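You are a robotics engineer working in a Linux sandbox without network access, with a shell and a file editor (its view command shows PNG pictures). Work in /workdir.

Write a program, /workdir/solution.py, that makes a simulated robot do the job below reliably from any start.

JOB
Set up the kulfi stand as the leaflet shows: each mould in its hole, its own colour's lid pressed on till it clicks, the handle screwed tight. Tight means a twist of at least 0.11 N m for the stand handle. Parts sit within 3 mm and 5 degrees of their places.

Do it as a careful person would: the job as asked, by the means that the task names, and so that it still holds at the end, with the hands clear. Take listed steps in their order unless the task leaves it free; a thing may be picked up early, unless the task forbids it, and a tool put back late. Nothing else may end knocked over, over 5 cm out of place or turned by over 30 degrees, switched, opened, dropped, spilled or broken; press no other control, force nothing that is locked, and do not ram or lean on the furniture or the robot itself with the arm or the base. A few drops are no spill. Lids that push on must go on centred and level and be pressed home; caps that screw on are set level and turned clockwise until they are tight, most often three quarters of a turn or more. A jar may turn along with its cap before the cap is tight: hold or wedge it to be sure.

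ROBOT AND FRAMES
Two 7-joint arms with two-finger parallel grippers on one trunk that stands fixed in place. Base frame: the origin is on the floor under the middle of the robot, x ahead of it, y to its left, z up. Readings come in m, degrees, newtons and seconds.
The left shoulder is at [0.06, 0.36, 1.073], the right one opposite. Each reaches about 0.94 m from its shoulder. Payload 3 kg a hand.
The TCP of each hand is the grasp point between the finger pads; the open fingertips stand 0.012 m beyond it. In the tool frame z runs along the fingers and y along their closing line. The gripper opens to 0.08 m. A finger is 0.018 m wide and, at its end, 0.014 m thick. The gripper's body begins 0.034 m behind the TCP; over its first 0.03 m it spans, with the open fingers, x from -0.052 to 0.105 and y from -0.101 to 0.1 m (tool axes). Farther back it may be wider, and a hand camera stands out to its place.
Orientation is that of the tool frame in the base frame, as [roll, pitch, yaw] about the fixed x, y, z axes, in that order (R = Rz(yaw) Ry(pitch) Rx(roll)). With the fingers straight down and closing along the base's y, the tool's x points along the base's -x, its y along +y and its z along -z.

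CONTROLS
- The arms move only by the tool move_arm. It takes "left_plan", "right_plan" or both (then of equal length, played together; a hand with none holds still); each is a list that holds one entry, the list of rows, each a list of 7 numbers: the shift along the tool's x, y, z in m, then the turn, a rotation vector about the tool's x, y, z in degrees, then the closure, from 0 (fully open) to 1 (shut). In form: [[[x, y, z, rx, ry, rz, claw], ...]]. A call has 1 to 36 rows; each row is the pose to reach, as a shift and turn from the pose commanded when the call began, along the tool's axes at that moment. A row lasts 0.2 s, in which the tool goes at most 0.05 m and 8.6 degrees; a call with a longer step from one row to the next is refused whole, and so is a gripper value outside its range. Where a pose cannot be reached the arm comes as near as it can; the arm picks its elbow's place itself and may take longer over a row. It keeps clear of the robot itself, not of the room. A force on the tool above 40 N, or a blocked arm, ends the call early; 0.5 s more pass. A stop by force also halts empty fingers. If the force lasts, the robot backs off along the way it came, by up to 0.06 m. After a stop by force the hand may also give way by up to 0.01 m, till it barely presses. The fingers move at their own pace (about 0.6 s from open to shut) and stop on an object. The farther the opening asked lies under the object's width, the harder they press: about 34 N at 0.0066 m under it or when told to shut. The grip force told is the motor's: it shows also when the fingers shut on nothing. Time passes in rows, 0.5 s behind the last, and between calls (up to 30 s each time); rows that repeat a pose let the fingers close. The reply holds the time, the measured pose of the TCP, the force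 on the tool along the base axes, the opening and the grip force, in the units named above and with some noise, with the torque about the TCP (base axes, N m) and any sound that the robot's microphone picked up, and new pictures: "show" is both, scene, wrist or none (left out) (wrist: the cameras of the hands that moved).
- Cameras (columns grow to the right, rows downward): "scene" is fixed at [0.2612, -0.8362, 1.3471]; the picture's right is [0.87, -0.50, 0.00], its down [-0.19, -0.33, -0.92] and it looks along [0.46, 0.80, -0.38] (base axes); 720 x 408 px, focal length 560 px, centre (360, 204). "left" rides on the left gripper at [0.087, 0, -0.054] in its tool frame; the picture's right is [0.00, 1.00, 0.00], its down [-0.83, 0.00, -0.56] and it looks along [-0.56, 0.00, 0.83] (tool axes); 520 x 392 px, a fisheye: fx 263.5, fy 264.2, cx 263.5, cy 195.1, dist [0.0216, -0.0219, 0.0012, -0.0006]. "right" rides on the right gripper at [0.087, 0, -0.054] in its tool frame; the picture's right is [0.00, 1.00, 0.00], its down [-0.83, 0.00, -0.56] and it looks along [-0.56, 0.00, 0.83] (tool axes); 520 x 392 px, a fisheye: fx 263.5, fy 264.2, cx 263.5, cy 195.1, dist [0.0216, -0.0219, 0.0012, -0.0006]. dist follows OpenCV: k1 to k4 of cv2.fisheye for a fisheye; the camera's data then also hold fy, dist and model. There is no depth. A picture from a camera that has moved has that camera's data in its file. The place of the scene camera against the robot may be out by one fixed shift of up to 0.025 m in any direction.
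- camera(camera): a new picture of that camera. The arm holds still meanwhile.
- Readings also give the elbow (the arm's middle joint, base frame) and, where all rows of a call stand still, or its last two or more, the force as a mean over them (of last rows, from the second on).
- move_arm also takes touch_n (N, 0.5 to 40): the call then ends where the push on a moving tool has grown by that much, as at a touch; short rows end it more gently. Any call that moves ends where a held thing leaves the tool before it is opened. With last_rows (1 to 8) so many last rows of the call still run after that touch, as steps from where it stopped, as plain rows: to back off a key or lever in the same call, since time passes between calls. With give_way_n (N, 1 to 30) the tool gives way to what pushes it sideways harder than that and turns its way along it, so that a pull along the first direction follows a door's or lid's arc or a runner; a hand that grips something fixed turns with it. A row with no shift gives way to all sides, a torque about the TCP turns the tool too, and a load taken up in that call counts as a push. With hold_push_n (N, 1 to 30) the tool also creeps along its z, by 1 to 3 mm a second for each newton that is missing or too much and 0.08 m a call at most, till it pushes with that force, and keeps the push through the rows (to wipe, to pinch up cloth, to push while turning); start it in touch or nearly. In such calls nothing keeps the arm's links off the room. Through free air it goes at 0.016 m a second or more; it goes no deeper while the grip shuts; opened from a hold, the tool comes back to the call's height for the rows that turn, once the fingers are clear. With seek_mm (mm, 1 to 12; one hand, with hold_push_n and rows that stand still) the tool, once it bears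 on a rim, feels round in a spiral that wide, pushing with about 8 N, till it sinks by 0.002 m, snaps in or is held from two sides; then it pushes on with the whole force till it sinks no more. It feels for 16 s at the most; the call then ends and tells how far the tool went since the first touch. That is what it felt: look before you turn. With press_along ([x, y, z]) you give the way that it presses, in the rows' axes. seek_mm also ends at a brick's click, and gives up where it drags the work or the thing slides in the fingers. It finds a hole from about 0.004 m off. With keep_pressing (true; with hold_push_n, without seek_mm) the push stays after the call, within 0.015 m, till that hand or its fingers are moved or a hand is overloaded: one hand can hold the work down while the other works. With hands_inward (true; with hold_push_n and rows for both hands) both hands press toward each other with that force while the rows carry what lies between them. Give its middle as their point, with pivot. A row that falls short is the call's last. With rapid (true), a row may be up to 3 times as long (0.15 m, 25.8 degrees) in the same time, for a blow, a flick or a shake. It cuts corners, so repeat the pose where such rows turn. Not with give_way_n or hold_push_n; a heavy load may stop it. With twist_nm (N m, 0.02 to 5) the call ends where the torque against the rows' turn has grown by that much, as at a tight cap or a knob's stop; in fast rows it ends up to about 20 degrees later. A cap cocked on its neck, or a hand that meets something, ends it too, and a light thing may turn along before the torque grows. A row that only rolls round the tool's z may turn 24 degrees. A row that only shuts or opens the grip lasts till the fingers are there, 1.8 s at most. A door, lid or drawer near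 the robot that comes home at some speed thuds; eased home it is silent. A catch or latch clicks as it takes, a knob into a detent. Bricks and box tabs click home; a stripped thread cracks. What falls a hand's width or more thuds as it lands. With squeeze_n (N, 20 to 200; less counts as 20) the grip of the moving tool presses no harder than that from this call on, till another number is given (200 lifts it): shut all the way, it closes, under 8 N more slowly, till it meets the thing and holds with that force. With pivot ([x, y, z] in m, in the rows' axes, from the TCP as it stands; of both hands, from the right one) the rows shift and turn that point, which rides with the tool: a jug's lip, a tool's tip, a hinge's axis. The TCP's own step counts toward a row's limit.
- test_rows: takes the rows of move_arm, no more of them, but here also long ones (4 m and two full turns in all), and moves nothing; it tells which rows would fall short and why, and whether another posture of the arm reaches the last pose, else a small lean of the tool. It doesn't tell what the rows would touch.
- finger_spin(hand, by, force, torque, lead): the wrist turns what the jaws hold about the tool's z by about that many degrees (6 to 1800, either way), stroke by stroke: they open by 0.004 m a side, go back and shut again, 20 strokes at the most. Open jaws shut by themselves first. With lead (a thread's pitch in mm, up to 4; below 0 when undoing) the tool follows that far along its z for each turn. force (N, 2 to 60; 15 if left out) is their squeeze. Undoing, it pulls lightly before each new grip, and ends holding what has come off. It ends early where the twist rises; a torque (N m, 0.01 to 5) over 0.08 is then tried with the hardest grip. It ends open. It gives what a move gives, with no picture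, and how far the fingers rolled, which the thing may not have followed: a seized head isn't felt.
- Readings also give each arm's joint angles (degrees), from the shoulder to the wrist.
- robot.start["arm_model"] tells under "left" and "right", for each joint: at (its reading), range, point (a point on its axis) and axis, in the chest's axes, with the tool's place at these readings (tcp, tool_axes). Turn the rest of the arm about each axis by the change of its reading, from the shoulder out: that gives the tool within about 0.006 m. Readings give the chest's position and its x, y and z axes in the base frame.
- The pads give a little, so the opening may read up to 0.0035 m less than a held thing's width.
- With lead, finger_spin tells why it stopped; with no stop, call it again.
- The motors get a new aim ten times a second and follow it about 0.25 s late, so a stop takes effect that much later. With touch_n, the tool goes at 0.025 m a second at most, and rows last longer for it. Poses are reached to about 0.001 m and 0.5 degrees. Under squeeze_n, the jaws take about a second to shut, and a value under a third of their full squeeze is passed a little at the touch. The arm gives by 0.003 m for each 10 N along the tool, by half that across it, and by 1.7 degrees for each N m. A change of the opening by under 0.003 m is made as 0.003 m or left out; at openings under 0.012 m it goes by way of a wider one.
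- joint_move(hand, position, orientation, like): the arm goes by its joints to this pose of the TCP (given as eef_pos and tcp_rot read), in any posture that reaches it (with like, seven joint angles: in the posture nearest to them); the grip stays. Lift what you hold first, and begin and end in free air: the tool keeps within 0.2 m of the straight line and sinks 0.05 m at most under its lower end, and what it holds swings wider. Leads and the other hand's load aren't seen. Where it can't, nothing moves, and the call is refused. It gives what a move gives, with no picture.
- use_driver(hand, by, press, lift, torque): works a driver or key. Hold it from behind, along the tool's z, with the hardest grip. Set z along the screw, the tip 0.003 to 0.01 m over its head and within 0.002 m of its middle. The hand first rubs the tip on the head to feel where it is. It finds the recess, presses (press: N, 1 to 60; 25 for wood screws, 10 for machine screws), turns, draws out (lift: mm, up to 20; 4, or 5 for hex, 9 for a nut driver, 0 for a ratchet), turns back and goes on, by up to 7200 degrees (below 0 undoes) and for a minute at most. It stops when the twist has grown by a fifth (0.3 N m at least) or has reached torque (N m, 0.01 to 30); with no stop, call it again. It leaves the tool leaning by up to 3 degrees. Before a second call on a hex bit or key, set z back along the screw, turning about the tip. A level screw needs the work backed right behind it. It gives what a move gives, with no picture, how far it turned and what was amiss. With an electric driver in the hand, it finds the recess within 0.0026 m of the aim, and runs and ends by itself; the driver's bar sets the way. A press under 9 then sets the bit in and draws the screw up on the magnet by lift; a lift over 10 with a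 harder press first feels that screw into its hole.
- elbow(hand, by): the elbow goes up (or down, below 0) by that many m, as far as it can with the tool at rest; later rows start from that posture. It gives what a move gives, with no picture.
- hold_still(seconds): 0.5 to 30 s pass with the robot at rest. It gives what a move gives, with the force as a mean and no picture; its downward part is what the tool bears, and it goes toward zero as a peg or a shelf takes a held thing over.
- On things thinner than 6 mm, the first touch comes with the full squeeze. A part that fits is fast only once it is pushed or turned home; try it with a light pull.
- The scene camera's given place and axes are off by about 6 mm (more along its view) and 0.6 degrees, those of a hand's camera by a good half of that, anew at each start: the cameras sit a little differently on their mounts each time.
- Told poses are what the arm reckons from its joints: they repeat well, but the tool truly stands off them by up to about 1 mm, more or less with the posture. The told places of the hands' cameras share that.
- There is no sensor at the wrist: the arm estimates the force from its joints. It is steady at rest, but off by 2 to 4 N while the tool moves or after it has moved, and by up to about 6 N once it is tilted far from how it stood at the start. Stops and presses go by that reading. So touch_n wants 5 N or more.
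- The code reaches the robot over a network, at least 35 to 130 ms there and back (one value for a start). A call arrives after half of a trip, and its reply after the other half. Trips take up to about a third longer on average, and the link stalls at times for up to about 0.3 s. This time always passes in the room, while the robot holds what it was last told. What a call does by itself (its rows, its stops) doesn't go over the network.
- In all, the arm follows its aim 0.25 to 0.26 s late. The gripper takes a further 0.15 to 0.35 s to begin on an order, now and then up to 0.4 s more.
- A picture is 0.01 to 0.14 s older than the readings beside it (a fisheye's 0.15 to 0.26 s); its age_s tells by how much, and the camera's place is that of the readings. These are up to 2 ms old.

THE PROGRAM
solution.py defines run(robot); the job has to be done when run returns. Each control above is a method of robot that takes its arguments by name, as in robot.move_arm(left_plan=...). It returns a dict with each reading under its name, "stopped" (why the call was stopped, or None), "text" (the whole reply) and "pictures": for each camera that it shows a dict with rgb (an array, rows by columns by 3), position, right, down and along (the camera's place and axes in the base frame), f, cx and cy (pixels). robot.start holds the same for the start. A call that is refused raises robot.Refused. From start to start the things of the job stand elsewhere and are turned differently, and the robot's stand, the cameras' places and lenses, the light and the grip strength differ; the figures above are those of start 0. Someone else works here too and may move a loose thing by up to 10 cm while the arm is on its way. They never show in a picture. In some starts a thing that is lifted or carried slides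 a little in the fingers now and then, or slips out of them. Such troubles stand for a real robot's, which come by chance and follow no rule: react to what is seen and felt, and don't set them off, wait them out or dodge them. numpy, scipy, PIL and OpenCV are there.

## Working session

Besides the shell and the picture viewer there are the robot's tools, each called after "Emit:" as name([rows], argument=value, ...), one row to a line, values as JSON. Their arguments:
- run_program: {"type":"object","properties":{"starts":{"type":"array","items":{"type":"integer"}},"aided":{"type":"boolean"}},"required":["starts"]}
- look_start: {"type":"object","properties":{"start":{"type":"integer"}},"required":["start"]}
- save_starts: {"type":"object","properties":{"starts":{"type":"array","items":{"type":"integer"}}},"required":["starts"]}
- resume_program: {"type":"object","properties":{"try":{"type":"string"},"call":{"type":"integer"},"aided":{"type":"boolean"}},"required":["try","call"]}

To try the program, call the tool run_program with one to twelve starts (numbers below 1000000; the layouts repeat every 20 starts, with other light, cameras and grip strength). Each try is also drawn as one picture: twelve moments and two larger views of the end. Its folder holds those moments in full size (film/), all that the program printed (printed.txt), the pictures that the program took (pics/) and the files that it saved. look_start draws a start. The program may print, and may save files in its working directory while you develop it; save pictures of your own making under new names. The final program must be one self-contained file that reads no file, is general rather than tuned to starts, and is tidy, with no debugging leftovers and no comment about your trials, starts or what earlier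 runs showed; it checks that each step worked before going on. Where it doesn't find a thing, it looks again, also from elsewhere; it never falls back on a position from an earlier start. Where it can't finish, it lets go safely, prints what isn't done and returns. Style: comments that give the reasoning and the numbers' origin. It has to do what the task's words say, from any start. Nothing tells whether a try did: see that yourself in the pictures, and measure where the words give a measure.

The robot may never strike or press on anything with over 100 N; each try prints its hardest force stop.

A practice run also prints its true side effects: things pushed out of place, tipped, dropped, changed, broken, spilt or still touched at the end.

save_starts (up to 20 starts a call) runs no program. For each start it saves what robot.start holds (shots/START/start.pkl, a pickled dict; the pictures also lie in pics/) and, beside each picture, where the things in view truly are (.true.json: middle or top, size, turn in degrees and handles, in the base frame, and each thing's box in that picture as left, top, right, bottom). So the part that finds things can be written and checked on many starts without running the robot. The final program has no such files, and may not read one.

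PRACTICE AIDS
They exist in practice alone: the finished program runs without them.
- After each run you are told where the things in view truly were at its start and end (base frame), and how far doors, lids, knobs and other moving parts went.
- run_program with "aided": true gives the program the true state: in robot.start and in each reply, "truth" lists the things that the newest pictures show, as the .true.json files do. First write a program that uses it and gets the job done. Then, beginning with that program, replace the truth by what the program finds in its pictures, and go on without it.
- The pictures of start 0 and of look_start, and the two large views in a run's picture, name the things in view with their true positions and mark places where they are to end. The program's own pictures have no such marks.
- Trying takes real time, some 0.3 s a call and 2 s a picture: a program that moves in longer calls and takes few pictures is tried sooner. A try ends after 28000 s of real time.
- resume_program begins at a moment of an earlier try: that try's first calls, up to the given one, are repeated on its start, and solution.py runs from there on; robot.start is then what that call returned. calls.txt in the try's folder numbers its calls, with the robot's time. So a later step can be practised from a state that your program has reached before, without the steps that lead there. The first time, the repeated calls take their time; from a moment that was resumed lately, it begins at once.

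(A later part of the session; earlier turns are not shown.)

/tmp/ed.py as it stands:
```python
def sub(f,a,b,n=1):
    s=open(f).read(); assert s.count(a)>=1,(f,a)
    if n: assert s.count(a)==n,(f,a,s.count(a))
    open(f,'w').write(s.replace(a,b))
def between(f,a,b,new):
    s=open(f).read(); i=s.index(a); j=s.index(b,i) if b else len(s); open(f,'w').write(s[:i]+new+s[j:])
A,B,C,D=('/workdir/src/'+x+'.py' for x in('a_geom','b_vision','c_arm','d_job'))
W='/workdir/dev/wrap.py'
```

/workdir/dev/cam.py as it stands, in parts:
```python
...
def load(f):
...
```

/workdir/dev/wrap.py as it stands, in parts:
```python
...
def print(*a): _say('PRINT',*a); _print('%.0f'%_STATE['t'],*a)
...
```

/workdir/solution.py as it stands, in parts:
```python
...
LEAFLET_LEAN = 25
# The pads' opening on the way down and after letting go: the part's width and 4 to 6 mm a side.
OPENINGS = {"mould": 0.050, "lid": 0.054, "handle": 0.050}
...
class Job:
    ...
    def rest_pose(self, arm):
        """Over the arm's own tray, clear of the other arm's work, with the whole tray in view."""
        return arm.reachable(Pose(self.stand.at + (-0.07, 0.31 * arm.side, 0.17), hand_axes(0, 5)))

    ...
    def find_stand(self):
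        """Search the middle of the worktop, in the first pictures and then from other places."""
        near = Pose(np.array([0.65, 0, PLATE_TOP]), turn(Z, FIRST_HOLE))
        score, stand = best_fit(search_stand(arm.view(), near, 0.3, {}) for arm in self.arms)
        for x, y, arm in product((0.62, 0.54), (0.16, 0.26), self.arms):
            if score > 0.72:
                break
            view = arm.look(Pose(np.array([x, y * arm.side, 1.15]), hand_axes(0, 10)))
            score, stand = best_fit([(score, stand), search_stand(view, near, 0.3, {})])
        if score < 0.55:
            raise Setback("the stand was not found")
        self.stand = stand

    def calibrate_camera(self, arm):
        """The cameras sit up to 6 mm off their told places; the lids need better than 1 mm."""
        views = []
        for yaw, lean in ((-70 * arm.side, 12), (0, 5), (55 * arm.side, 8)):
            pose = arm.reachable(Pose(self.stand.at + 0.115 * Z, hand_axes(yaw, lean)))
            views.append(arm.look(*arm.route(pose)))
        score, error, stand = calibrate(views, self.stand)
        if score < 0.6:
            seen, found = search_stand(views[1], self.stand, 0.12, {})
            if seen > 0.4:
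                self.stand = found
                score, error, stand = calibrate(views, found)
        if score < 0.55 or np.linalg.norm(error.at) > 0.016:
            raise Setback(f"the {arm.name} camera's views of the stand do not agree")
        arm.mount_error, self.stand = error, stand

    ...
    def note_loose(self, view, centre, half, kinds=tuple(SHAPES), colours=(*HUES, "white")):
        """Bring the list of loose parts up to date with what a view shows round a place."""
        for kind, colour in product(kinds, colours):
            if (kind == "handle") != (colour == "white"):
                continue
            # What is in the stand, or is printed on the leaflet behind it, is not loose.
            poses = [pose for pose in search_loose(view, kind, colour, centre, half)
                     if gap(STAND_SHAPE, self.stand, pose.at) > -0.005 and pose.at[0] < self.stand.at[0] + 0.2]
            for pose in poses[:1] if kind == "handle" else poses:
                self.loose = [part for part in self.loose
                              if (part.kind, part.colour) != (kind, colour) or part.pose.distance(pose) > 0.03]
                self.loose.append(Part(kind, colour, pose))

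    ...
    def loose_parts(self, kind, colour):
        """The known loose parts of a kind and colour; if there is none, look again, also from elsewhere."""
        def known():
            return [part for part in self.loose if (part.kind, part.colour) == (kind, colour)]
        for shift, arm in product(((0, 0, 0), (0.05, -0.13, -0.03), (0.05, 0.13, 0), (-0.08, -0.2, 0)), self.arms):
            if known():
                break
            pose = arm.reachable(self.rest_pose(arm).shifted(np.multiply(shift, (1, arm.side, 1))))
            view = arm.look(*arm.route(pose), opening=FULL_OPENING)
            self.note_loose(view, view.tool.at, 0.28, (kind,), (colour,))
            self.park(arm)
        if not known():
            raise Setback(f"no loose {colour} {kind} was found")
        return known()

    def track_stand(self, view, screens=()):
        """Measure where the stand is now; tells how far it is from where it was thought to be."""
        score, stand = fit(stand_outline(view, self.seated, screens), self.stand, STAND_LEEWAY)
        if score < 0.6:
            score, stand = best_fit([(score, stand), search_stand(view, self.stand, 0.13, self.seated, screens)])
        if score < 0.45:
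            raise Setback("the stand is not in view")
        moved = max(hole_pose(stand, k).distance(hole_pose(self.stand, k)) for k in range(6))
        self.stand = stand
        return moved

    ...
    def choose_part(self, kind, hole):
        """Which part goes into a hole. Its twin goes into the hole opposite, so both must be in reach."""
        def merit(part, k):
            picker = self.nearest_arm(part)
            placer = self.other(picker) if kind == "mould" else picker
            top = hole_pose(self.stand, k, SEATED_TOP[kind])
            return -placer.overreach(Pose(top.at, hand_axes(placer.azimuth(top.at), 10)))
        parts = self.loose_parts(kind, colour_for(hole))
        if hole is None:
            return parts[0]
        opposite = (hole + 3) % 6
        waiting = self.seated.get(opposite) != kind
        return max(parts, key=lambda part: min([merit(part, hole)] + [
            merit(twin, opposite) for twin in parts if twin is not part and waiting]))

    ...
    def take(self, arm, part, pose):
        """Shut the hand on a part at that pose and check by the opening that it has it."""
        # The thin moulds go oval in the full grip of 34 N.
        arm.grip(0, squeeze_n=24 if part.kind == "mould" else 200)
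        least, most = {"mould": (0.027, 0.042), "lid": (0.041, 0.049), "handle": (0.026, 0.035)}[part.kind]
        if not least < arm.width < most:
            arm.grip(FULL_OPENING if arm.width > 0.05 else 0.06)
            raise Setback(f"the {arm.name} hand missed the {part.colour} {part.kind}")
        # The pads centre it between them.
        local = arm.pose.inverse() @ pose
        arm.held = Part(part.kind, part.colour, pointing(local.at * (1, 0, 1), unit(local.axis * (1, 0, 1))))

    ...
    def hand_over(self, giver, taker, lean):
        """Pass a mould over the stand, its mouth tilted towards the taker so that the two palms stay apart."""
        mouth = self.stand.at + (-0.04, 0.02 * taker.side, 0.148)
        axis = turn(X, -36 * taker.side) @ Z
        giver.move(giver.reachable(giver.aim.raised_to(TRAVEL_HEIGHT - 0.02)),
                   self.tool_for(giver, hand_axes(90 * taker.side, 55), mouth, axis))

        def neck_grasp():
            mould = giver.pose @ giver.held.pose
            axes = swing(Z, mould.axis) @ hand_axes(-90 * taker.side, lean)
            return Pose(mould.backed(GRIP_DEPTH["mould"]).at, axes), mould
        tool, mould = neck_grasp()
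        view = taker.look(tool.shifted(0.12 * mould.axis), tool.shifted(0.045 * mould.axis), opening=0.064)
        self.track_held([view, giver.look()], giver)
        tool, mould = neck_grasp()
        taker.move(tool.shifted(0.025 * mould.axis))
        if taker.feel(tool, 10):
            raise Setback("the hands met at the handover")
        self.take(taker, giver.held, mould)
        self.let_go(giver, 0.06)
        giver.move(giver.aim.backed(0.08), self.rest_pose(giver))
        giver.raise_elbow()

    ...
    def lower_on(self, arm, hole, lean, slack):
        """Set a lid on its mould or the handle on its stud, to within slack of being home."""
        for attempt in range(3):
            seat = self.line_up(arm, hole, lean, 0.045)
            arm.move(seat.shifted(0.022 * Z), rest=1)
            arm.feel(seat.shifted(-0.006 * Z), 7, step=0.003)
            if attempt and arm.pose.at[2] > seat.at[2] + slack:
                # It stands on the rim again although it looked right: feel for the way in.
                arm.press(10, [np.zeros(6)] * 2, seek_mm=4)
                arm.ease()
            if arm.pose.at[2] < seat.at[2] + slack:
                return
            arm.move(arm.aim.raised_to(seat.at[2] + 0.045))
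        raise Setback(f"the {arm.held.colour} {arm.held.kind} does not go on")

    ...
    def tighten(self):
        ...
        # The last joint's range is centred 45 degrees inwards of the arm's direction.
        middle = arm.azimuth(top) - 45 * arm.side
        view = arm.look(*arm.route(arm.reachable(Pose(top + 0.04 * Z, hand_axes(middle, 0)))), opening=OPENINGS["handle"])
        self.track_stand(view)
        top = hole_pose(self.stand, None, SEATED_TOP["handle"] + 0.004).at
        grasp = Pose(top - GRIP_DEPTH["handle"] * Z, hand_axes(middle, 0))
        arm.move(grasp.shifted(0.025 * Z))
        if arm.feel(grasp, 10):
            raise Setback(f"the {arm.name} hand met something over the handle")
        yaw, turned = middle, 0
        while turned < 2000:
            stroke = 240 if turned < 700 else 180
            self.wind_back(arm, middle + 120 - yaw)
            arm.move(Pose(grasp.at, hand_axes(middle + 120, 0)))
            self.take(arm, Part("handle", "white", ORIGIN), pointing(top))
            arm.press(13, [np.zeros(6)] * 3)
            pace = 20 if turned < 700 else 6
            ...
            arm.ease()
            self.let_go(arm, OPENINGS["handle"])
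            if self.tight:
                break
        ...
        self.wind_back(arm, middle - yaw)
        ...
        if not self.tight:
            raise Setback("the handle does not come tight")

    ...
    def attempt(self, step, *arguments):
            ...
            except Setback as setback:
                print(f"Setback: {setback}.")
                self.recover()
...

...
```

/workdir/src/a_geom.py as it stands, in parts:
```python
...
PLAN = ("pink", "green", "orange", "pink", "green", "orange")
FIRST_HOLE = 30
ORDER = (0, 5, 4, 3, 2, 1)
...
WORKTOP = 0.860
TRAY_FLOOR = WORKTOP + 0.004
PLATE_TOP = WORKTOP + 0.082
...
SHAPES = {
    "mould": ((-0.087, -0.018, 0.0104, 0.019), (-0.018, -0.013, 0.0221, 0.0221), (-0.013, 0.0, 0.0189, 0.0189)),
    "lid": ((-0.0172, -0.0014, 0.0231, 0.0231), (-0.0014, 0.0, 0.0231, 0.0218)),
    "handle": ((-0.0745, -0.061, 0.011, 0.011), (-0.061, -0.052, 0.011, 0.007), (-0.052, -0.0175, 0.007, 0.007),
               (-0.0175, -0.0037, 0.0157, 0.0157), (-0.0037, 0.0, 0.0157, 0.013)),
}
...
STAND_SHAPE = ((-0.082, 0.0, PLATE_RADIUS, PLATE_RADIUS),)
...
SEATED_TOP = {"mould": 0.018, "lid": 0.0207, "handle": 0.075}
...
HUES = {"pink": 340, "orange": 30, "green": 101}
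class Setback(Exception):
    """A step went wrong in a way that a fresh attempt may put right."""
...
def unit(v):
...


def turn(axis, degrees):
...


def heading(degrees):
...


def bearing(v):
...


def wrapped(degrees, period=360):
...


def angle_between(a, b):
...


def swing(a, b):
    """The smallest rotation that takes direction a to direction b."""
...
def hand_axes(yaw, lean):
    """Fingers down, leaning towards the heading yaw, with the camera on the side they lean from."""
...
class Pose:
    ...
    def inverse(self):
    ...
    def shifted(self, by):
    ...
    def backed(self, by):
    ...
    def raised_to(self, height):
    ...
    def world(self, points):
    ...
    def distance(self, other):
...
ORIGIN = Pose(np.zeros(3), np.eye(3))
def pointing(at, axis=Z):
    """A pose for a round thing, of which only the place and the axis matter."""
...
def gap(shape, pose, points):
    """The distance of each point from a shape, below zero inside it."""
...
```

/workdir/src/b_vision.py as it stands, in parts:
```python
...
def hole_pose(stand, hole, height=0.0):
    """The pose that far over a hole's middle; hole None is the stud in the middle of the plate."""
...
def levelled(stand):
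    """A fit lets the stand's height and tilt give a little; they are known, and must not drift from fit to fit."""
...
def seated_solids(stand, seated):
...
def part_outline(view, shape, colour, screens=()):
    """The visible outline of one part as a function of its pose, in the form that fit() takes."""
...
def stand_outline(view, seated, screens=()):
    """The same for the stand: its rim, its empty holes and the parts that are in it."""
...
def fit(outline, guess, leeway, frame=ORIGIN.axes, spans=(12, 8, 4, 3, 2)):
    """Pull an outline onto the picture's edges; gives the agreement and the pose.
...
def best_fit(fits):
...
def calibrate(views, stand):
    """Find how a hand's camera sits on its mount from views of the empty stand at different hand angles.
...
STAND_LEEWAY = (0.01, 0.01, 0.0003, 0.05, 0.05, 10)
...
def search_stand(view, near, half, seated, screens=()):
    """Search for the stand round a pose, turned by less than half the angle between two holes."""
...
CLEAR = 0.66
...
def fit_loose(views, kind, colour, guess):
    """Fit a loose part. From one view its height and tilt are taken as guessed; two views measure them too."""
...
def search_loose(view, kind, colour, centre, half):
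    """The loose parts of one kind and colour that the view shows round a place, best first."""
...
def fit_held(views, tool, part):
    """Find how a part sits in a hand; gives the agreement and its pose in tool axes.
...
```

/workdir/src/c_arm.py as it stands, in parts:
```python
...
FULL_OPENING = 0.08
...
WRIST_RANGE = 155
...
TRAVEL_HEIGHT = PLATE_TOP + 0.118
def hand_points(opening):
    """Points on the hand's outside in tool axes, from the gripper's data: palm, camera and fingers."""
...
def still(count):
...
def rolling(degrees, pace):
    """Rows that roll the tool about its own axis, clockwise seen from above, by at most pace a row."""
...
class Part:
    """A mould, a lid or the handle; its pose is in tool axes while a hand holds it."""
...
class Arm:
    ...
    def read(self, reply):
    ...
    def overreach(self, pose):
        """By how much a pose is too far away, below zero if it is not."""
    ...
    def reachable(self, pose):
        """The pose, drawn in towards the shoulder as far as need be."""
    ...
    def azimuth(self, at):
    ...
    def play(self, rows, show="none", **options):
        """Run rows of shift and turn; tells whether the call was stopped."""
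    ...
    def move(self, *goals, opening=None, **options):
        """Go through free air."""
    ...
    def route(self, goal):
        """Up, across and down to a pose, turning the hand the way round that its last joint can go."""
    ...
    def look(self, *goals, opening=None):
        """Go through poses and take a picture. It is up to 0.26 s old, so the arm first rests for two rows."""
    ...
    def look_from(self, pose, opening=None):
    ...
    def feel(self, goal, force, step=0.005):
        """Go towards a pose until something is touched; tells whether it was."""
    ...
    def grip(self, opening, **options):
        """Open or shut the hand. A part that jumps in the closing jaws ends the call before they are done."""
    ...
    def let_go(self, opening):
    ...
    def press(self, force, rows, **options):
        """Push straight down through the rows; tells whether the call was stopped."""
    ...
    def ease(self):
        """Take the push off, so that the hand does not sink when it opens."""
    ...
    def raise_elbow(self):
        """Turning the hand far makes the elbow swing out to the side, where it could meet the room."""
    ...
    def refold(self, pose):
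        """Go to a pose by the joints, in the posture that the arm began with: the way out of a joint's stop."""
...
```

```bash
cd /workdir; python3 - <<'E'
import pickle
s=pickle.load(open('/workdir/shots/0/start.pkl','rb')); print(s['arm_model']['left']['range'])
exec(open('/tmp/ed.py').read())
between(C,'    def azimuth(self, at):','    def play(','''    def azimuth(self, at):
        return bearing(at - self.shoulder)

    def neutral_yaw(self, at):
        """The hand's heading with the last joint in the middle of its range: 45 degrees inwards of the arm's."""
        return self.azimuth(at) - 45 * self.side

    def wrist(self, pose):
        """The last joint's angle in a pose."""
        return wrapped(bearing(np.cross(pose.axes[:, 1], Z)) - self.neutral_yaw(pose.at))

''')
between(C,'    def route(self, goal):','    def look(self','''    def route(self, goal):
        """Up, across and down to a pose, turning the hand the way round that its last joint can go."""
        first, last = self.wrist(self.aim), self.wrist(goal)
        if np.linalg.norm((goal.at - self.aim.at)[:2]) < 0.03 and abs(last - first) < 20:
            return [goal]
        start, end = (self.reachable(pose.raised_to(TRAVEL_HEIGHT)) for pose in (self.aim, goal))
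        middle = (start.at + end.at) / 2
        halfway = self.reachable(Pose(middle, hand_axes(self.neutral_yaw(middle) + (first + last) / 2, 0)))
        steps = ((start, self.aim.at[2] < TRAVEL_HEIGHT - 0.005), (halfway, abs(last - first) > 135),
                 (end, goal.at[2] < TRAVEL_HEIGHT - 0.005), (goal, True))
        return [pose for pose, needed in steps if needed]

''')
E
cat > src/d_job.py <<'E'
# ------------------------------------------------------------------------------------ grasps

# The pads' opening on the way down and after letting go: the part's width and 4 to 9 mm a side.
OPENINGS = {"mould": 0.050, "lid": 0.054, "handle": 0.050}
# What the opening reads with a part in the grip. The low ends are the mould's cone and the handle's stem.
WIDTHS = {"mould": (0.027, 0.044), "lid": (0.041, 0.049), "handle": (0.010, 0.035)}
# How far under the part's top the TCP holds it from above: as deep as leaves the fingertips over the plate.
GRIP_DEPTH = {"mould": -0.001, "lid": 0.0, "handle": 0.008}
# How far behind its top a lying part is taken: this leaves its top end free for the other hand.
GRIP_BEHIND = {"mould": 0.032, "handle": 0.040}
# The TCP stands this far back from a grasp while the camera looks at the part.
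HOVER = 0.07
# The leaflet leans back by this angle and stands behind the stand and the moulds.
LEAFLET_LEAN = 25


@dataclass(eq=False)
class Grasp:
    """A pose of the tool with the part in it. The cost is the clearance that it takes to make up for the choice."""
    tool: Pose
    part: Pose
    opening: float
    cost: float


def held_from_above(kind, lean):
    """A part's pose in tool axes after an upright grasp."""
    return Pose(-GRIP_DEPTH[kind] * Z, hand_axes(0, lean)).inverse()


def tool_for(hold, axes, place):
    """The tool pose, with about these axes, that brings a part held so to a place."""
    axes = swing(axes @ hold.axis, place.axis) @ axes
    return Pose(place.at - axes @ hold.at, axes)


def standing_grasps(part, lean):
    grasps = []
    for yaw in range(-90, 91, 5):
        tool = Pose(part.pose.backed(GRIP_DEPTH[part.kind]).at, hand_axes(yaw, lean))
        # Closing at under 40 degrees to straight ahead, a fingertip would land on the tray's front rim.
        grasps.append(Grasp(tool, part.pose, OPENINGS[part.kind], 2e-5 * abs(yaw) + 0.005 * (abs(yaw) > 50)))
    return grasps


def lying_grasps(part):
    """Ways of taking a lying part across its axis, with the camera over its lower end.

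    Square across, the 0.2 m palm would land on the stand's plate at the moulds next to it. So the
    hand may be rolled about the part, and skewed by as much as a mould can swivel between its
    chocks (26 degrees): the closing pads then turn it square about its middle.
    """
    middle, grasps = part.pose.backed(0.044).at, []
    for skew, roll, lean in product(range(-25, 26, 5), (-14, -7, 0, 7, 14), (0, 10, 20)):
        axis = turn(Z, skew) @ part.pose.axis
        squared = pointing(middle + 0.044 * axis, axis)
        tool = Pose(squared.backed(GRIP_BEHIND[part.kind]).at, turn(axis, roll) @ hand_axes(bearing(axis), lean))
        # The TCP stays a little over the axis, which keeps the fingertips off the chocks.
        grasps.append(Grasp(tool.backed(0.005 + abs(roll) / 7000), squared, 0.056 + abs(skew) / 1500,
                            1.2e-4 * abs(skew) + 2e-4 * abs(roll) + 5e-5 * abs(lean - 10)))
    return grasps


def seating_grasps(part, home, azimuth):
    """Ways of bringing a held part home. Lids and handle go on level; a mould's cone rights itself."""
    grasps = []
    for yaw, tilt in product(range(-180, 180, 5), (0, -6, 6, -12, 12) if part.kind == "mould" else (0,)):
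        # A tilted mould still passes through the hole's middle, and its flange lands earlier.
        axis = turn(Z, yaw) @ turn(Y, tilt) @ Z
        top = SEATED_TOP[part.kind] + 0.022 * np.sin(np.radians(abs(tilt)))
        place = pointing(home.at + top * axis, axis)
        grasps.append(Grasp(tool_for(part.pose, hand_axes(yaw, 10), place), place, OPENINGS[part.kind],
                            2e-5 * abs(wrapped(yaw - azimuth)) + 6e-4 * abs(tilt)))
    return grasps


# --------------------------------------------------------------------------------------- job

ATTEMPTS = 5
# The handle's thread is three turns long and 4 mm deep.
THREAD_TURN, THREAD_DEPTH = 1080, 0.004
# The job asks for 0.11 N m; the rest is for the error of the reading, about 0.03 N m.
TIGHT = 0.18


def colour_for(hole):
    return "white" if hole is None else PLAN[hole]


class Job:
    def __init__(self, robot):
        self.arms = Arm(robot, "left"), Arm(robot, "right")
        # Until the stand is found, this is the middle of the search: straight ahead, within both arms' reach.
        self.stand = Pose(np.array([0.65, 0, PLATE_TOP]), turn(Z, FIRST_HOLE))
        self.leaflet_foot = None
        self.loose, self.laid_out = [], []
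        # What is in each hole; the key None is the stud.
        self.seated = {}
        self.clicked = set()
        self.screwed, self.tight = 0, False
        self.setbacks = 0

    def other(self, arm):
        return self.arms[arm is self.arms[0]]

    def nearest_arm(self, at):
        return min(self.arms, key=lambda arm: np.linalg.norm(at - arm.shoulder))

    def home(self, kind, hole):
        return hole_pose(self.stand, hole, SEATED_TOP[kind])

    def rest_pose(self, arm):
        """Over the arm's own tray, clear of the other arm's work, with the whole tray in view."""
        return arm.reachable(Pose(self.stand.at + (-0.07, 0.31 * arm.side, 0.17), hand_axes(0, 5)))

    def park(self, arm):
        if arm.aim.distance(self.rest_pose(arm)) > 0.02:
            arm.move(*arm.route(self.rest_pose(arm)))
        arm.raise_elbow()

    # ---- finding things

    def find_stand(self):
        """Search the middle of the worktop, from where the hands are and then from other places."""
        score, stand = best_fit(search_stand(arm.look(), self.stand, 0.3, {}) for arm in self.arms)
        for x, y, arm in product((0.62, 0.54), (0.16, 0.26), self.arms):
            if score > 0.72:
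                break
            view = arm.look_from(Pose(np.array([x, y * arm.side, 1.15]), hand_axes(0, 10)))
            score, stand = best_fit([(score, stand), search_stand(view, self.stand, 0.3, {})])
        if score < 0.55:
            raise Setback("the stand was not found")
        self.stand = levelled(stand)

    def calibrate_camera(self, arm):
        """The cameras sit up to 6 mm off their told places; the lids need about 1 mm."""
        # After a setback the views are taken from other angles.
        views = [arm.look_from(Pose(self.stand.at + 0.115 * Z, hand_axes((yaw - 10 * self.setbacks) * arm.side, lean)))
                 for yaw, lean in ((-70, 12), (0, 5), (55, 8))]
        score, error, stand = calibrate(views, self.stand)
        if score < 0.6:
            seen, found = search_stand(views[1], self.stand, 0.12, {})
            if seen > 0.4:
                score, error, stand = calibrate(views, found)
        if score < 0.55 or np.linalg.norm(error.at) > 0.016:
            raise Setback(f"the {arm.name} camera's views of the stand do not agree")
        arm.mount_error, self.stand = error, levelled(stand)

    def prepare(self):
        self.find_stand()
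        for arm in self.arms:
            if arm.mount_error is ORIGIN:
                self.park(self.other(arm))
                self.calibrate_camera(arm)
                self.park(arm)
        # The holes are all alike, so the first is whichever is nearest to where the leaflet shows it.
        offset = bearing(self.stand.axes[:, 0]) - FIRST_HOLE
        self.stand = Pose(self.stand.at, turn(Z, FIRST_HOLE + wrapped(offset, 60)))
        self.survey()
        self.laid_out = [part.pose for part in self.loose]
        # The leaflet's foot is behind the stand and behind the trays, which end 0.02 m past the moulds.
        mouths = [part.pose.at[0] + 0.02 for part in self.loose if part.kind == "mould"]
        self.leaflet_foot = np.array([max(self.stand.at[0] + 0.085, np.median(mouths or [0])), 0, WORKTOP])

    def note_loose(self, view, centre, half, kinds=tuple(SHAPES), colours=(*HUES, "white")):
        """Bring the list of loose parts up to date with what a view shows round a place."""
        for kind, colour in product(kinds, colours):
            if (kind == "handle") != (colour == "white"):
                continue
            # What is in the stand, or is printed on the leaflet behind it, is not loose.
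            poses = [pose for pose in search_loose(view, kind, colour, centre, half)
                     if gap(STAND_SHAPE, self.stand, pose.at) > -0.005 and pose.at[0] < self.stand.at[0] + 0.2]
            for pose in poses[:1] if kind == "handle" else poses:
                self.loose = [part for part in self.loose
                              if (part.kind, part.colour) != (kind, colour) or part.pose.distance(pose) > 0.03]
                self.loose.append(Part(kind, colour, pose))

    def survey(self):
        self.loose = []
        for arm in self.arms:
            view = arm.look_from(self.rest_pose(arm))
            self.note_loose(view, view.tool.at, 0.28)

    def loose_parts(self, kind, colour):
        """The known loose parts of a kind and colour; if there is none, look again, also from elsewhere."""
        def known():
            return [part for part in self.loose if (part.kind, part.colour) == (kind, colour)]
        for shift, arm in product(((0, 0, 0), (0.05, -0.13, -0.03), (0.05, 0.13, 0), (-0.08, -0.2, 0)), self.arms):
            if known():
                break
            view = arm.look_from(self.rest_pose(arm).shifted(np.multiply(shift, (1, arm.side, 1))), FULL_OPENING)
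            self.note_loose(view, view.tool.at, 0.28, (kind,), (colour,))
            self.park(arm)
        if not known():
            raise Setback(f"no loose {colour} {kind} was found")
        return known()

    def track_stand(self, view, seated, screens=()):
        """Measure where the stand is now; tells how far its holes are from where they were thought to be."""
        score, stand = fit(stand_outline(view, seated, screens), self.stand, STAND_LEEWAY)
        if score < 0.6:
            score, stand = best_fit([(score, stand), search_stand(view, self.stand, 0.13, seated, screens)])
        if score < 0.45:
            raise Setback("the stand is not in view")
        before, self.stand = self.stand, levelled(stand)
        return max(hole_pose(before, hole).distance(hole_pose(self.stand, hole)) for hole in ORDER)

    @staticmethod
    def track_held(views, holder):
        part = holder.held
        score, pose = fit_held(views, holder.pose, part)
        # A lid or the handle was measured better where it stood, unless it has slid since.
        slid = pose.distance(part.pose) > 0.002 or angle_between(pose.axis, part.pose.axis) > 4
        if score > 0.55 and (slid or part.kind == "mould"):
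            part.pose = pose

    def note_seated(self, view, kind, hole):
        """Record a part as being in its place if the view shows it there; tells whether it does."""
        seated = {**self.seated, hole: kind}
        self.track_stand(view, seated)
        solids = seated_solids(self.stand, seated)
        shape, pose = solids.pop(hole)
        outline = part_outline(view, shape, colour_for(hole), solids.values())
        # A lid that is not pressed home, or the handle before it is screwed down, stands a little higher.
        score, found = fit(outline, pose, (0.001, 0.001, 0.002, 1, 1, 1), spans=(8, 4, 3, 2))
        there = score > 0.55 and found.distance(pose) < 0.006
        if there:
            self.seated = seated
        return there

    def look_at_place(self, kind, hole):
        """Bring the nearer hand over a place in the stand; gives that arm and its view."""
        top = self.home(kind, hole).at
        arm = self.nearest_arm(top)
        self.park(self.other(arm))
        return arm, arm.look_from(Pose(top + HOVER * Z, hand_axes(arm.azimuth(top), 10)), OPENINGS[kind])

    # ---- choosing grasps

    def roomiest(self, arm, grasps, solids, lift):
        """The best of some grasps and its room, which is below zero if it collides or is out of reach."""
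        def room(grasp):
            points = grasp.tool.world(hand_points(grasp.opening))
            leaflet = (self.leaflet_foot - points) @ (turn(Y, LEAFLET_LEAN) @ X)
            # More than 12 mm of clearance is worth nothing more.
            clearance = min(0.012, leaflet.min(), *(gap(shape, pose, points).min() for shape, pose in solids))
            too_far = max(0, arm.overreach(grasp.tool), arm.overreach(grasp.tool.shifted(lift * Z)))
            return clearance - 2 * too_far - max(0, abs(arm.wrist(grasp.tool)) - WRIST_RANGE)
        best = max(grasps, key=lambda grasp: room(grasp) - grasp.cost)
        return room(best), best

    def plan_place(self, arm, part, hole):
        """How an arm brings a part home, given how the part sits in its hand."""
        solids = [solid for k, solid in seated_solids(self.stand, self.seated).items() if k != hole]
        # The fingertips are meant to come within 5 mm of the plate, so it counts as that much lower.
        solids.append((STAND_SHAPE, self.stand.shifted(-0.007 * Z)))
        place = hole_pose(self.stand, hole)
        grasps = seating_grasps(part, place, arm.azimuth(place.at))
        return self.roomiest(arm, grasps, solids, 0.1 if part.kind == "mould" else 0.05)

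    def best_lean(self, arm, kind, hole):
        """How far the hand should lean as it takes a part from above.

        Some 10 degrees bring the far holes within reach and still keep the camera over the near ones.
        """
        def merit(lean):
            room, grasp = self.plan_place(arm, Part(kind, "", held_from_above(kind, lean)), hole)
            return room - grasp.cost - 1e-4 * abs(lean - 10)
        return max((5, 10, 15, 20), key=merit)

    def plan_pick(self, arm, part, lean):
        solids = [(STAND_SHAPE, self.stand), *seated_solids(self.stand, self.seated).values()]
        solids += [(p.shape, p.pose) for p in self.loose if p is not part and p.pose.distance(part.pose) < 0.22]
        return self.roomiest(arm, standing_grasps(part, lean) if part.pose.upright else lying_grasps(part), solids, HOVER)

    def hands_for(self, part):
        """The arm that picks a loose part and the arm that puts it into the stand."""
        picker = self.nearest_arm(part.pose.at)
        return picker, picker if part.pose.upright else self.other(picker)

    def choose_part(self, kind, hole):
        """Which part goes into a hole. Its twin goes into the hole opposite, so both must be in reach."""
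        def reach(part, k):
            placer, top = self.hands_for(part)[1], self.home(kind, k).at
            return -placer.overreach(Pose(top, hand_axes(placer.azimuth(top), 10)))
        parts = self.loose_parts(kind, colour_for(hole))
        if hole is None:
            return max(parts, key=lambda part: part.pose.upright)
        opposite = (hole + 3) % 6
        waiting = self.seated.get(opposite) != kind
        return max(parts, key=lambda part: min([reach(part, hole)] + [
            reach(twin, opposite) for twin in parts if twin is not part and waiting]))

    # ---- picking

    def close_in(self, arm, part, lean):
        """Look at a loose part from close by, following it if it was moved; gives it as now measured."""
        for _ in range(3):
            hover = self.plan_pick(arm, part, lean)[1].tool.backed(HOVER)
            views = [arm.look_from(hover, FULL_OPENING)]
            score, pose = fit_loose(views, part.kind, part.colour, part.pose)
            if score > CLEAR and pose.distance(part.pose) < 0.01:
                break
            self.loose.remove(part)
            self.note_loose(views[0], part.pose.at, 0.16, (part.kind,), (part.colour,))
            nearest = min(self.loose_parts(part.kind, part.colour), key=lambda p, was=part.pose: p.pose.distance(was))
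            if nearest.pose.distance(part.pose) > 0.16:
                raise Setback(f"the {part} is no longer where it was")
            part = nearest
        else:
            raise Setback(f"the {part} is not clear from close by")
        # Away from where it was laid out, it may lie on the bare worktop or across a chock or a rim.
        if all(pose.distance(place) > 0.008 for place in self.laid_out):
            aside = np.cross(Z, heading(arm.azimuth(hover.at))) * arm.side
            views.append(arm.look(arm.reachable(hover.shifted(0.02 * Z + 0.05 * aside))))
            score, measured = fit_loose(views, part.kind, part.colour, pose)
            pose = measured if score > CLEAR else pose
        part.pose = pose
        return part

    def pick(self, arm, part, lean):
        part = self.close_in(arm, part, lean)
        room, grasp = self.plan_pick(arm, part, lean)
        if room < -0.003:
            raise Setback(f"there is no room to take the {part}")
        # From a second viewpoint the way leads back over the part first.
        over = [arm.reachable(grasp.tool.backed(HOVER))] if arm.aim.distance(grasp.tool) > HOVER + 0.015 else []
        arm.move(*over, grasp.tool.backed(0.05), opening=grasp.opening)
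        # A touch in the last few millimetres is a fingertip on the tray's rim or a chock, and deep enough.
        if arm.feel(grasp.tool, 10):
            if arm.pose.distance(grasp.tool) > 0.005:
                raise Setback(f"the {arm.name} hand met something over the {part}")
            arm.move(arm.aim.backed(0.001))
        self.take(arm, part, grasp.part)
        self.loose.remove(part)
        arm.taken_at = arm.pose
        arm.move(arm.aim.shifted(0.03 * Z) if part.pose.upright else arm.aim.backed(0.03), step=0.015)

    @staticmethod
    def take(arm, part, pose):
        """Shut the hand on a part at that pose and check by the opening that it has it."""
        # The thin moulds go oval in the full grip of 34 N.
        arm.grip(0, squeeze_n=24 if part.kind == "mould" else 200)
        least, most = WIDTHS[part.kind]
        if not least < arm.width < most:
            arm.grip(FULL_OPENING if arm.width > 0.05 else 0.06)
            raise Setback(f"the {arm.name} hand missed the {part}")
        # The pads centre it between them.
        local = arm.pose.inverse() @ pose
        arm.held = Part(part.kind, part.colour, pointing(local.at * (1, 0, 1), unit(local.axis * (1, 0, 1))))
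        arm.taken_at = None

    def hand_over(self, giver, taker, lean):
        """Pass a part over the stand, its top tilted towards the taker so that the two palms stay apart."""
        part = giver.held
        offered = pointing(self.stand.at + (-0.04, 0.02 * taker.side, 0.148), turn(X, -36 * taker.side) @ Z)
        giver.move(giver.reachable(giver.aim.raised_to(TRAVEL_HEIGHT - 0.02)),
                   tool_for(part.pose, hand_axes(90 * taker.side, 55), offered))

        def top_grasp():
            place = giver.pose @ part.pose
            return tool_for(held_from_above(part.kind, lean), hand_axes(-90 * taker.side, lean + 36), place), place
        tool, place = top_grasp()
        view = taker.look(tool.shifted(0.12 * place.axis), tool.shifted(0.045 * place.axis), opening=0.064)
        self.track_held([view, giver.look()], giver)
        tool, place = top_grasp()
        taker.move(tool.shifted(0.025 * place.axis))
        if taker.feel(tool, 10):
            raise Setback("the hands met at the handover")
        self.take(taker, part, place)
        giver.let_go(0.06)
        giver.move(giver.aim.backed(0.08), self.rest_pose(giver))
        giver.raise_elbow()

    def fetch(self, kind, hole):
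        """Get the part for a hole into a hand that holds it from above; gives that arm."""
        part = self.choose_part(kind, hole)
        picker, placer = self.hands_for(part)
        lean = self.best_lean(placer, kind, hole)
        self.park(self.other(picker))
        self.pick(picker, part, lean)
        if picker.held.pose.axis[2] > -0.7:
            self.hand_over(picker, self.other(picker), lean)
        return self.holder()

    def holder(self):
        return next((arm for arm in self.arms if arm.held), None)

    # ---- placing

    def line_up(self, arm, hole, height):
        """Hold the part that high over its place, measure both there, and give the grasp that seats it."""
        part = arm.held
        for _ in range(4):
            room, seat = self.plan_place(arm, part, hole)
            if room < -0.002:
                raise Setback(f"the {arm.name} hand has no room to put the {part} in as it holds it")
            view = arm.look_from(seat.tool.shifted(height * seat.part.axis))
            hold = part.pose
            self.track_held([view], arm)
            moved = self.track_stand(view, self.seated, [(part.shape, arm.pose @ part.pose)])
            # Small corrections are made on the way down; after larger ones it plans and looks again.
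            if moved < 0.01 and angle_between(hold.axis, part.pose.axis) < 6:
                place = seat.part.shifted(hole_pose(self.stand, hole).at - seat.home)
                return tool_for(part.pose, seat.tool.axes, place), place.axis
        raise Setback(f"the {part} or the stand does not keep still")

    def release(self, arm, hole):
        """Let go of a part that is in its place, and see that it stays there."""
        part = arm.held
        arm.let_go(OPENINGS[part.kind])
        view = arm.look(arm.aim.shifted(0.03 * Z), arm.reachable(arm.aim.shifted(0.075 * Z)))
        if not self.note_seated(view, part.kind, hole):
            raise Setback(f"the {part} does not sit in its place")

    def seat_mould(self, arm, hole):
        seat, axis = self.line_up(arm, hole, 0.1)
        arm.move(seat.shifted(0.08 * axis))
        # The cone has millimetres of play until the end, so an early touch means that it is off.
        if not arm.feel(seat.shifted(0.008 * axis), 10):
            arm.feel(seat.shifted(-0.007 * axis), 6, step=0.002)
        if arm.pose.at[2] > seat.at[2] + 0.0045:
            raise Setback(f"the {arm.held} does not go into its hole")

    def lower_on(self, arm, hole, slack):
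        """Set a lid on its mould or the handle on its stud, to within slack of being home."""
        for attempt in range(3):
            seat, _ = self.line_up(arm, hole, 0.045)
            arm.move(seat.shifted(0.022 * Z), rest=1)
            arm.feel(seat.shifted(-0.006 * Z), 7, step=0.003)
            if attempt == 2 and arm.pose.at[2] > seat.at[2] + slack:
                # It stands on the rim yet again although it looked right: feel for the way in.
                arm.press(10, still(2), seek_mm=4)
                arm.ease()
            if arm.pose.at[2] < seat.at[2] + slack:
                return
            arm.move(arm.aim.raised_to(seat.at[2] + 0.045))
        raise Setback(f"the {arm.held} does not go on")

    def seat_lid(self, arm, hole):
        arm.heard_click = False
        # Before the click it stands 3 mm too high, on the mould's rim 15 mm.
        self.lower_on(arm, hole, 0.006)
        # It clicks at about 18 N, and slides in the pads at about 30 N.
        self.press_till_click(arm, hole, 24)

    def seat_handle(self, arm, hole):
        # On the thread's start it stands 4 mm too high, on top of the stud 12 mm.
        self.lower_on(arm, hole, 0.008)

    def press_till_click(self, arm, hole, force):
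        arm.press(force, still(8))
        if arm.heard_click:
            self.clicked.add(hole)
        arm.ease()

    def push_lid(self, hole):
        """Press a lid that is on but has not clicked with the shut fingertips, which cannot slide off it."""
        arm, view = self.look_at_place("lid", hole)
        self.track_stand(view, self.seated)
        # Leaning by 5 degrees, the fingertips touch with an edge, 9 mm behind their middle.
        _, push = self.plan_place(arm, Part("lid", "", pointing(np.array([0.009, 0, 0.012]), held_from_above("lid", 5).axis)), hole)
        arm.move(*arm.route(arm.reachable(push.tool.shifted(0.02 * Z))), opening=0)
        arm.heard_click = False
        if not arm.feel(push.tool.shifted(-0.006 * Z), 7, step=0.003):
            raise Setback(f"the {arm.name} hand did not touch the {PLAN[hole]} lid")
        self.press_till_click(arm, hole, 30)
        arm.move(arm.reachable(arm.aim.shifted(0.05 * Z)))
        if hole not in self.clicked:
            raise Setback(f"the {PLAN[hole]} lid does not click")

    def fill(self, kind, hole, again):
        """Get a part into its place, going on from wherever a setback has left it."""
        if again and not self.holder():
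            # It may have dropped into its place, or anywhere else.
            arm, view = self.look_at_place(kind, hole)
            if self.note_seated(view, kind, hole):
                return
            self.park(arm)
            self.survey()
        arm = self.holder() or self.fetch(kind, hole)
        {"mould": self.seat_mould, "lid": self.seat_lid, "handle": self.seat_handle}[kind](arm, hole)
        self.release(arm, hole)

    # ---- screwing

    def tighten(self):
        """Screw the handle down in strokes until it takes the twist."""
        arm, view = self.look_at_place("handle", None)
        self.track_stand(view, self.seated)
        top = self.home("handle", None).shifted(THREAD_DEPTH / 2 * Z)
        # Each stroke begins 120 degrees to one side of the last joint's middle and may end as far to the other.
        start = Pose(top.backed(GRIP_DEPTH["handle"]).at, hand_axes(arm.neutral_yaw(top.at) + 120, 0))
        arm.move(*arm.route(arm.reachable(start.shifted(0.035 * Z))))
        if arm.feel(start, 10):
            raise Setback(f"the {arm.name} hand met something over the handle")
        while not self.tight:
            if self.screwed > THREAD_TURN + 360:
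                raise Setback("the handle does not come tight")
            # The reading of the twist drifts over a long stroke and could miss the stop, which would
            # turn the stand along. So the last third of a turn goes in short strokes.
            stroke = np.clip(THREAD_TURN - 120 - self.screwed, 30, 240)
            if arm.wrist(arm.pose) - stroke < -125:
                arm.play(rolling(arm.wrist(arm.pose) - 120, 22))
                arm.aim = arm.pose
                arm.move(start)
            self.twist_handle(arm, top, stroke)
        view = arm.look(arm.aim.shifted(0.03 * Z), arm.reachable(arm.aim.shifted(0.075 * Z)))
        if not self.note_seated(view, "handle", None):
            del self.seated[None]

    def twist_handle(self, arm, top, stroke):
        """One stroke. The hand presses down with it, so that friction on the worktop holds the stand."""
        self.take(arm, Part("handle", "white", top), top)
        before = arm.wrist(arm.pose)
        arm.press(13, still(3))
        if arm.press(13, rolling(stroke, 20 if stroke > 60 else 6), twist_nm=0.25):
            # The stop takes the twist off again, so it is put back on to be measured at rest.
            arm.press(13, rolling(6, 2.5) + [(0, 0, 0, 0, 0, 6)] * 3)
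        self.screwed += before - arm.wrist(arm.pose)
        # The reading's zero depends on the posture, so the twist is what goes when the hand opens.
        loaded = arm.twist
        arm.ease()
        arm.let_go(OPENINGS["handle"])
        self.tight = loaded - arm.twist > TIGHT

    # ---- the whole job

    def put_down(self, arm):
        """Lower what a hand holds until it touches, where it was taken from or else on that arm's tray."""
        over_tray = np.r_[self.stand.at[0], self.rest_pose(arm).at[1], TRAY_FLOOR + 0.08]
        spot = arm.taken_at or arm.reachable(Pose(over_tray, hand_axes(0, 10)))
        arm.move(*arm.route(arm.reachable(spot.shifted(0.04 * Z))))
        arm.feel(spot, 7, step=0.003)
        arm.let_go(0.06)

    def withdraw(self, arm, giving_up):
        if arm.held:
            arm.move(arm.reachable(arm.aim.raised_to(TRAVEL_HEIGHT)))
            # A fresh grasp undoes a slide. But the handle could topple, and so would a mould held by its neck.
            if giving_up or (arm.taken_at and not (arm.held.kind == "handle" and arm.held.pose.axis[2] < -0.7)):
                self.put_down(arm)
        if not arm.held and arm.aim.distance(self.rest_pose(arm)) > 0.02:
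            arm.move(arm.reachable(arm.aim.backed(0.05)))
        self.park(arm)

    def recover(self, giving_up):
        """Bring both hands back to rest, the empty one first."""
        for arm in sorted(self.arms, key=lambda arm: bool(arm.held)):
            for last_try in (False, True, False):
                try:
                    self.withdraw(arm, giving_up)
                    break
                except Setback as setback:
                    print(f"On the way back, {setback}.")
                    if last_try:
                        with suppress(Setback):
                            arm.refold(self.rest_pose(arm))

    def attempt(self, step):
        """Do a step, which is told whether it has been tried before; tells whether it got done."""
        for count in range(ATTEMPTS):
            try:
                step(count > 0)
                return True
            except Setback as setback:
                print(f"Setback: {setback}.")
                self.setbacks += 1
                self.recover(giving_up=count == ATTEMPTS - 1)
        return False

    def work(self):
        if not self.attempt(lambda again: self.prepare()):
            return
        for hole in ORDER:
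            self.attempt(partial(self.fill, "mould", hole))
        self.attempt(lambda again: self.survey())
        for hole in ORDER:
            if hole in self.seated and self.attempt(partial(self.fill, "lid", hole)) and hole not in self.clicked:
                self.attempt(lambda again, hole=hole: self.push_lid(hole))
        if self.attempt(partial(self.fill, "handle", None)):
            self.attempt(lambda again: self.tighten())
        self.recover(giving_up=True)

    def not_done(self):
        faults = []
        for hole in ORDER:
            name = f"{PLAN[hole]} mould at {wrapped(FIRST_HOLE + 60 * hole):.0f} degrees"
            if hole not in self.seated:
                faults.append(f"the {name} is not in its hole")
            elif self.seated[hole] != "lid":
                faults.append(f"the {name} has no lid")
            elif hole not in self.clicked:
                faults.append(f"the lid of the {name} has not clicked")
        if None not in self.seated:
            faults.append("the handle is not on")
        elif not self.tight:
            faults.append("the handle is not tight")
        return faults


def run(robot):
    job = Job(robot)
    job.work()
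    faults = job.not_done()
    print(f"Not done: {'; '.join(faults)}." if faults else "The kulfi stand is set up.")
E
```

```text
[[-164.0, 164.0], [-99.0, 99.0], [-164.0, 164.0], [6.0, 174.0], [-164.0, 164.0], [-33.0, 179.0], [-209.0, 119.0]]
```

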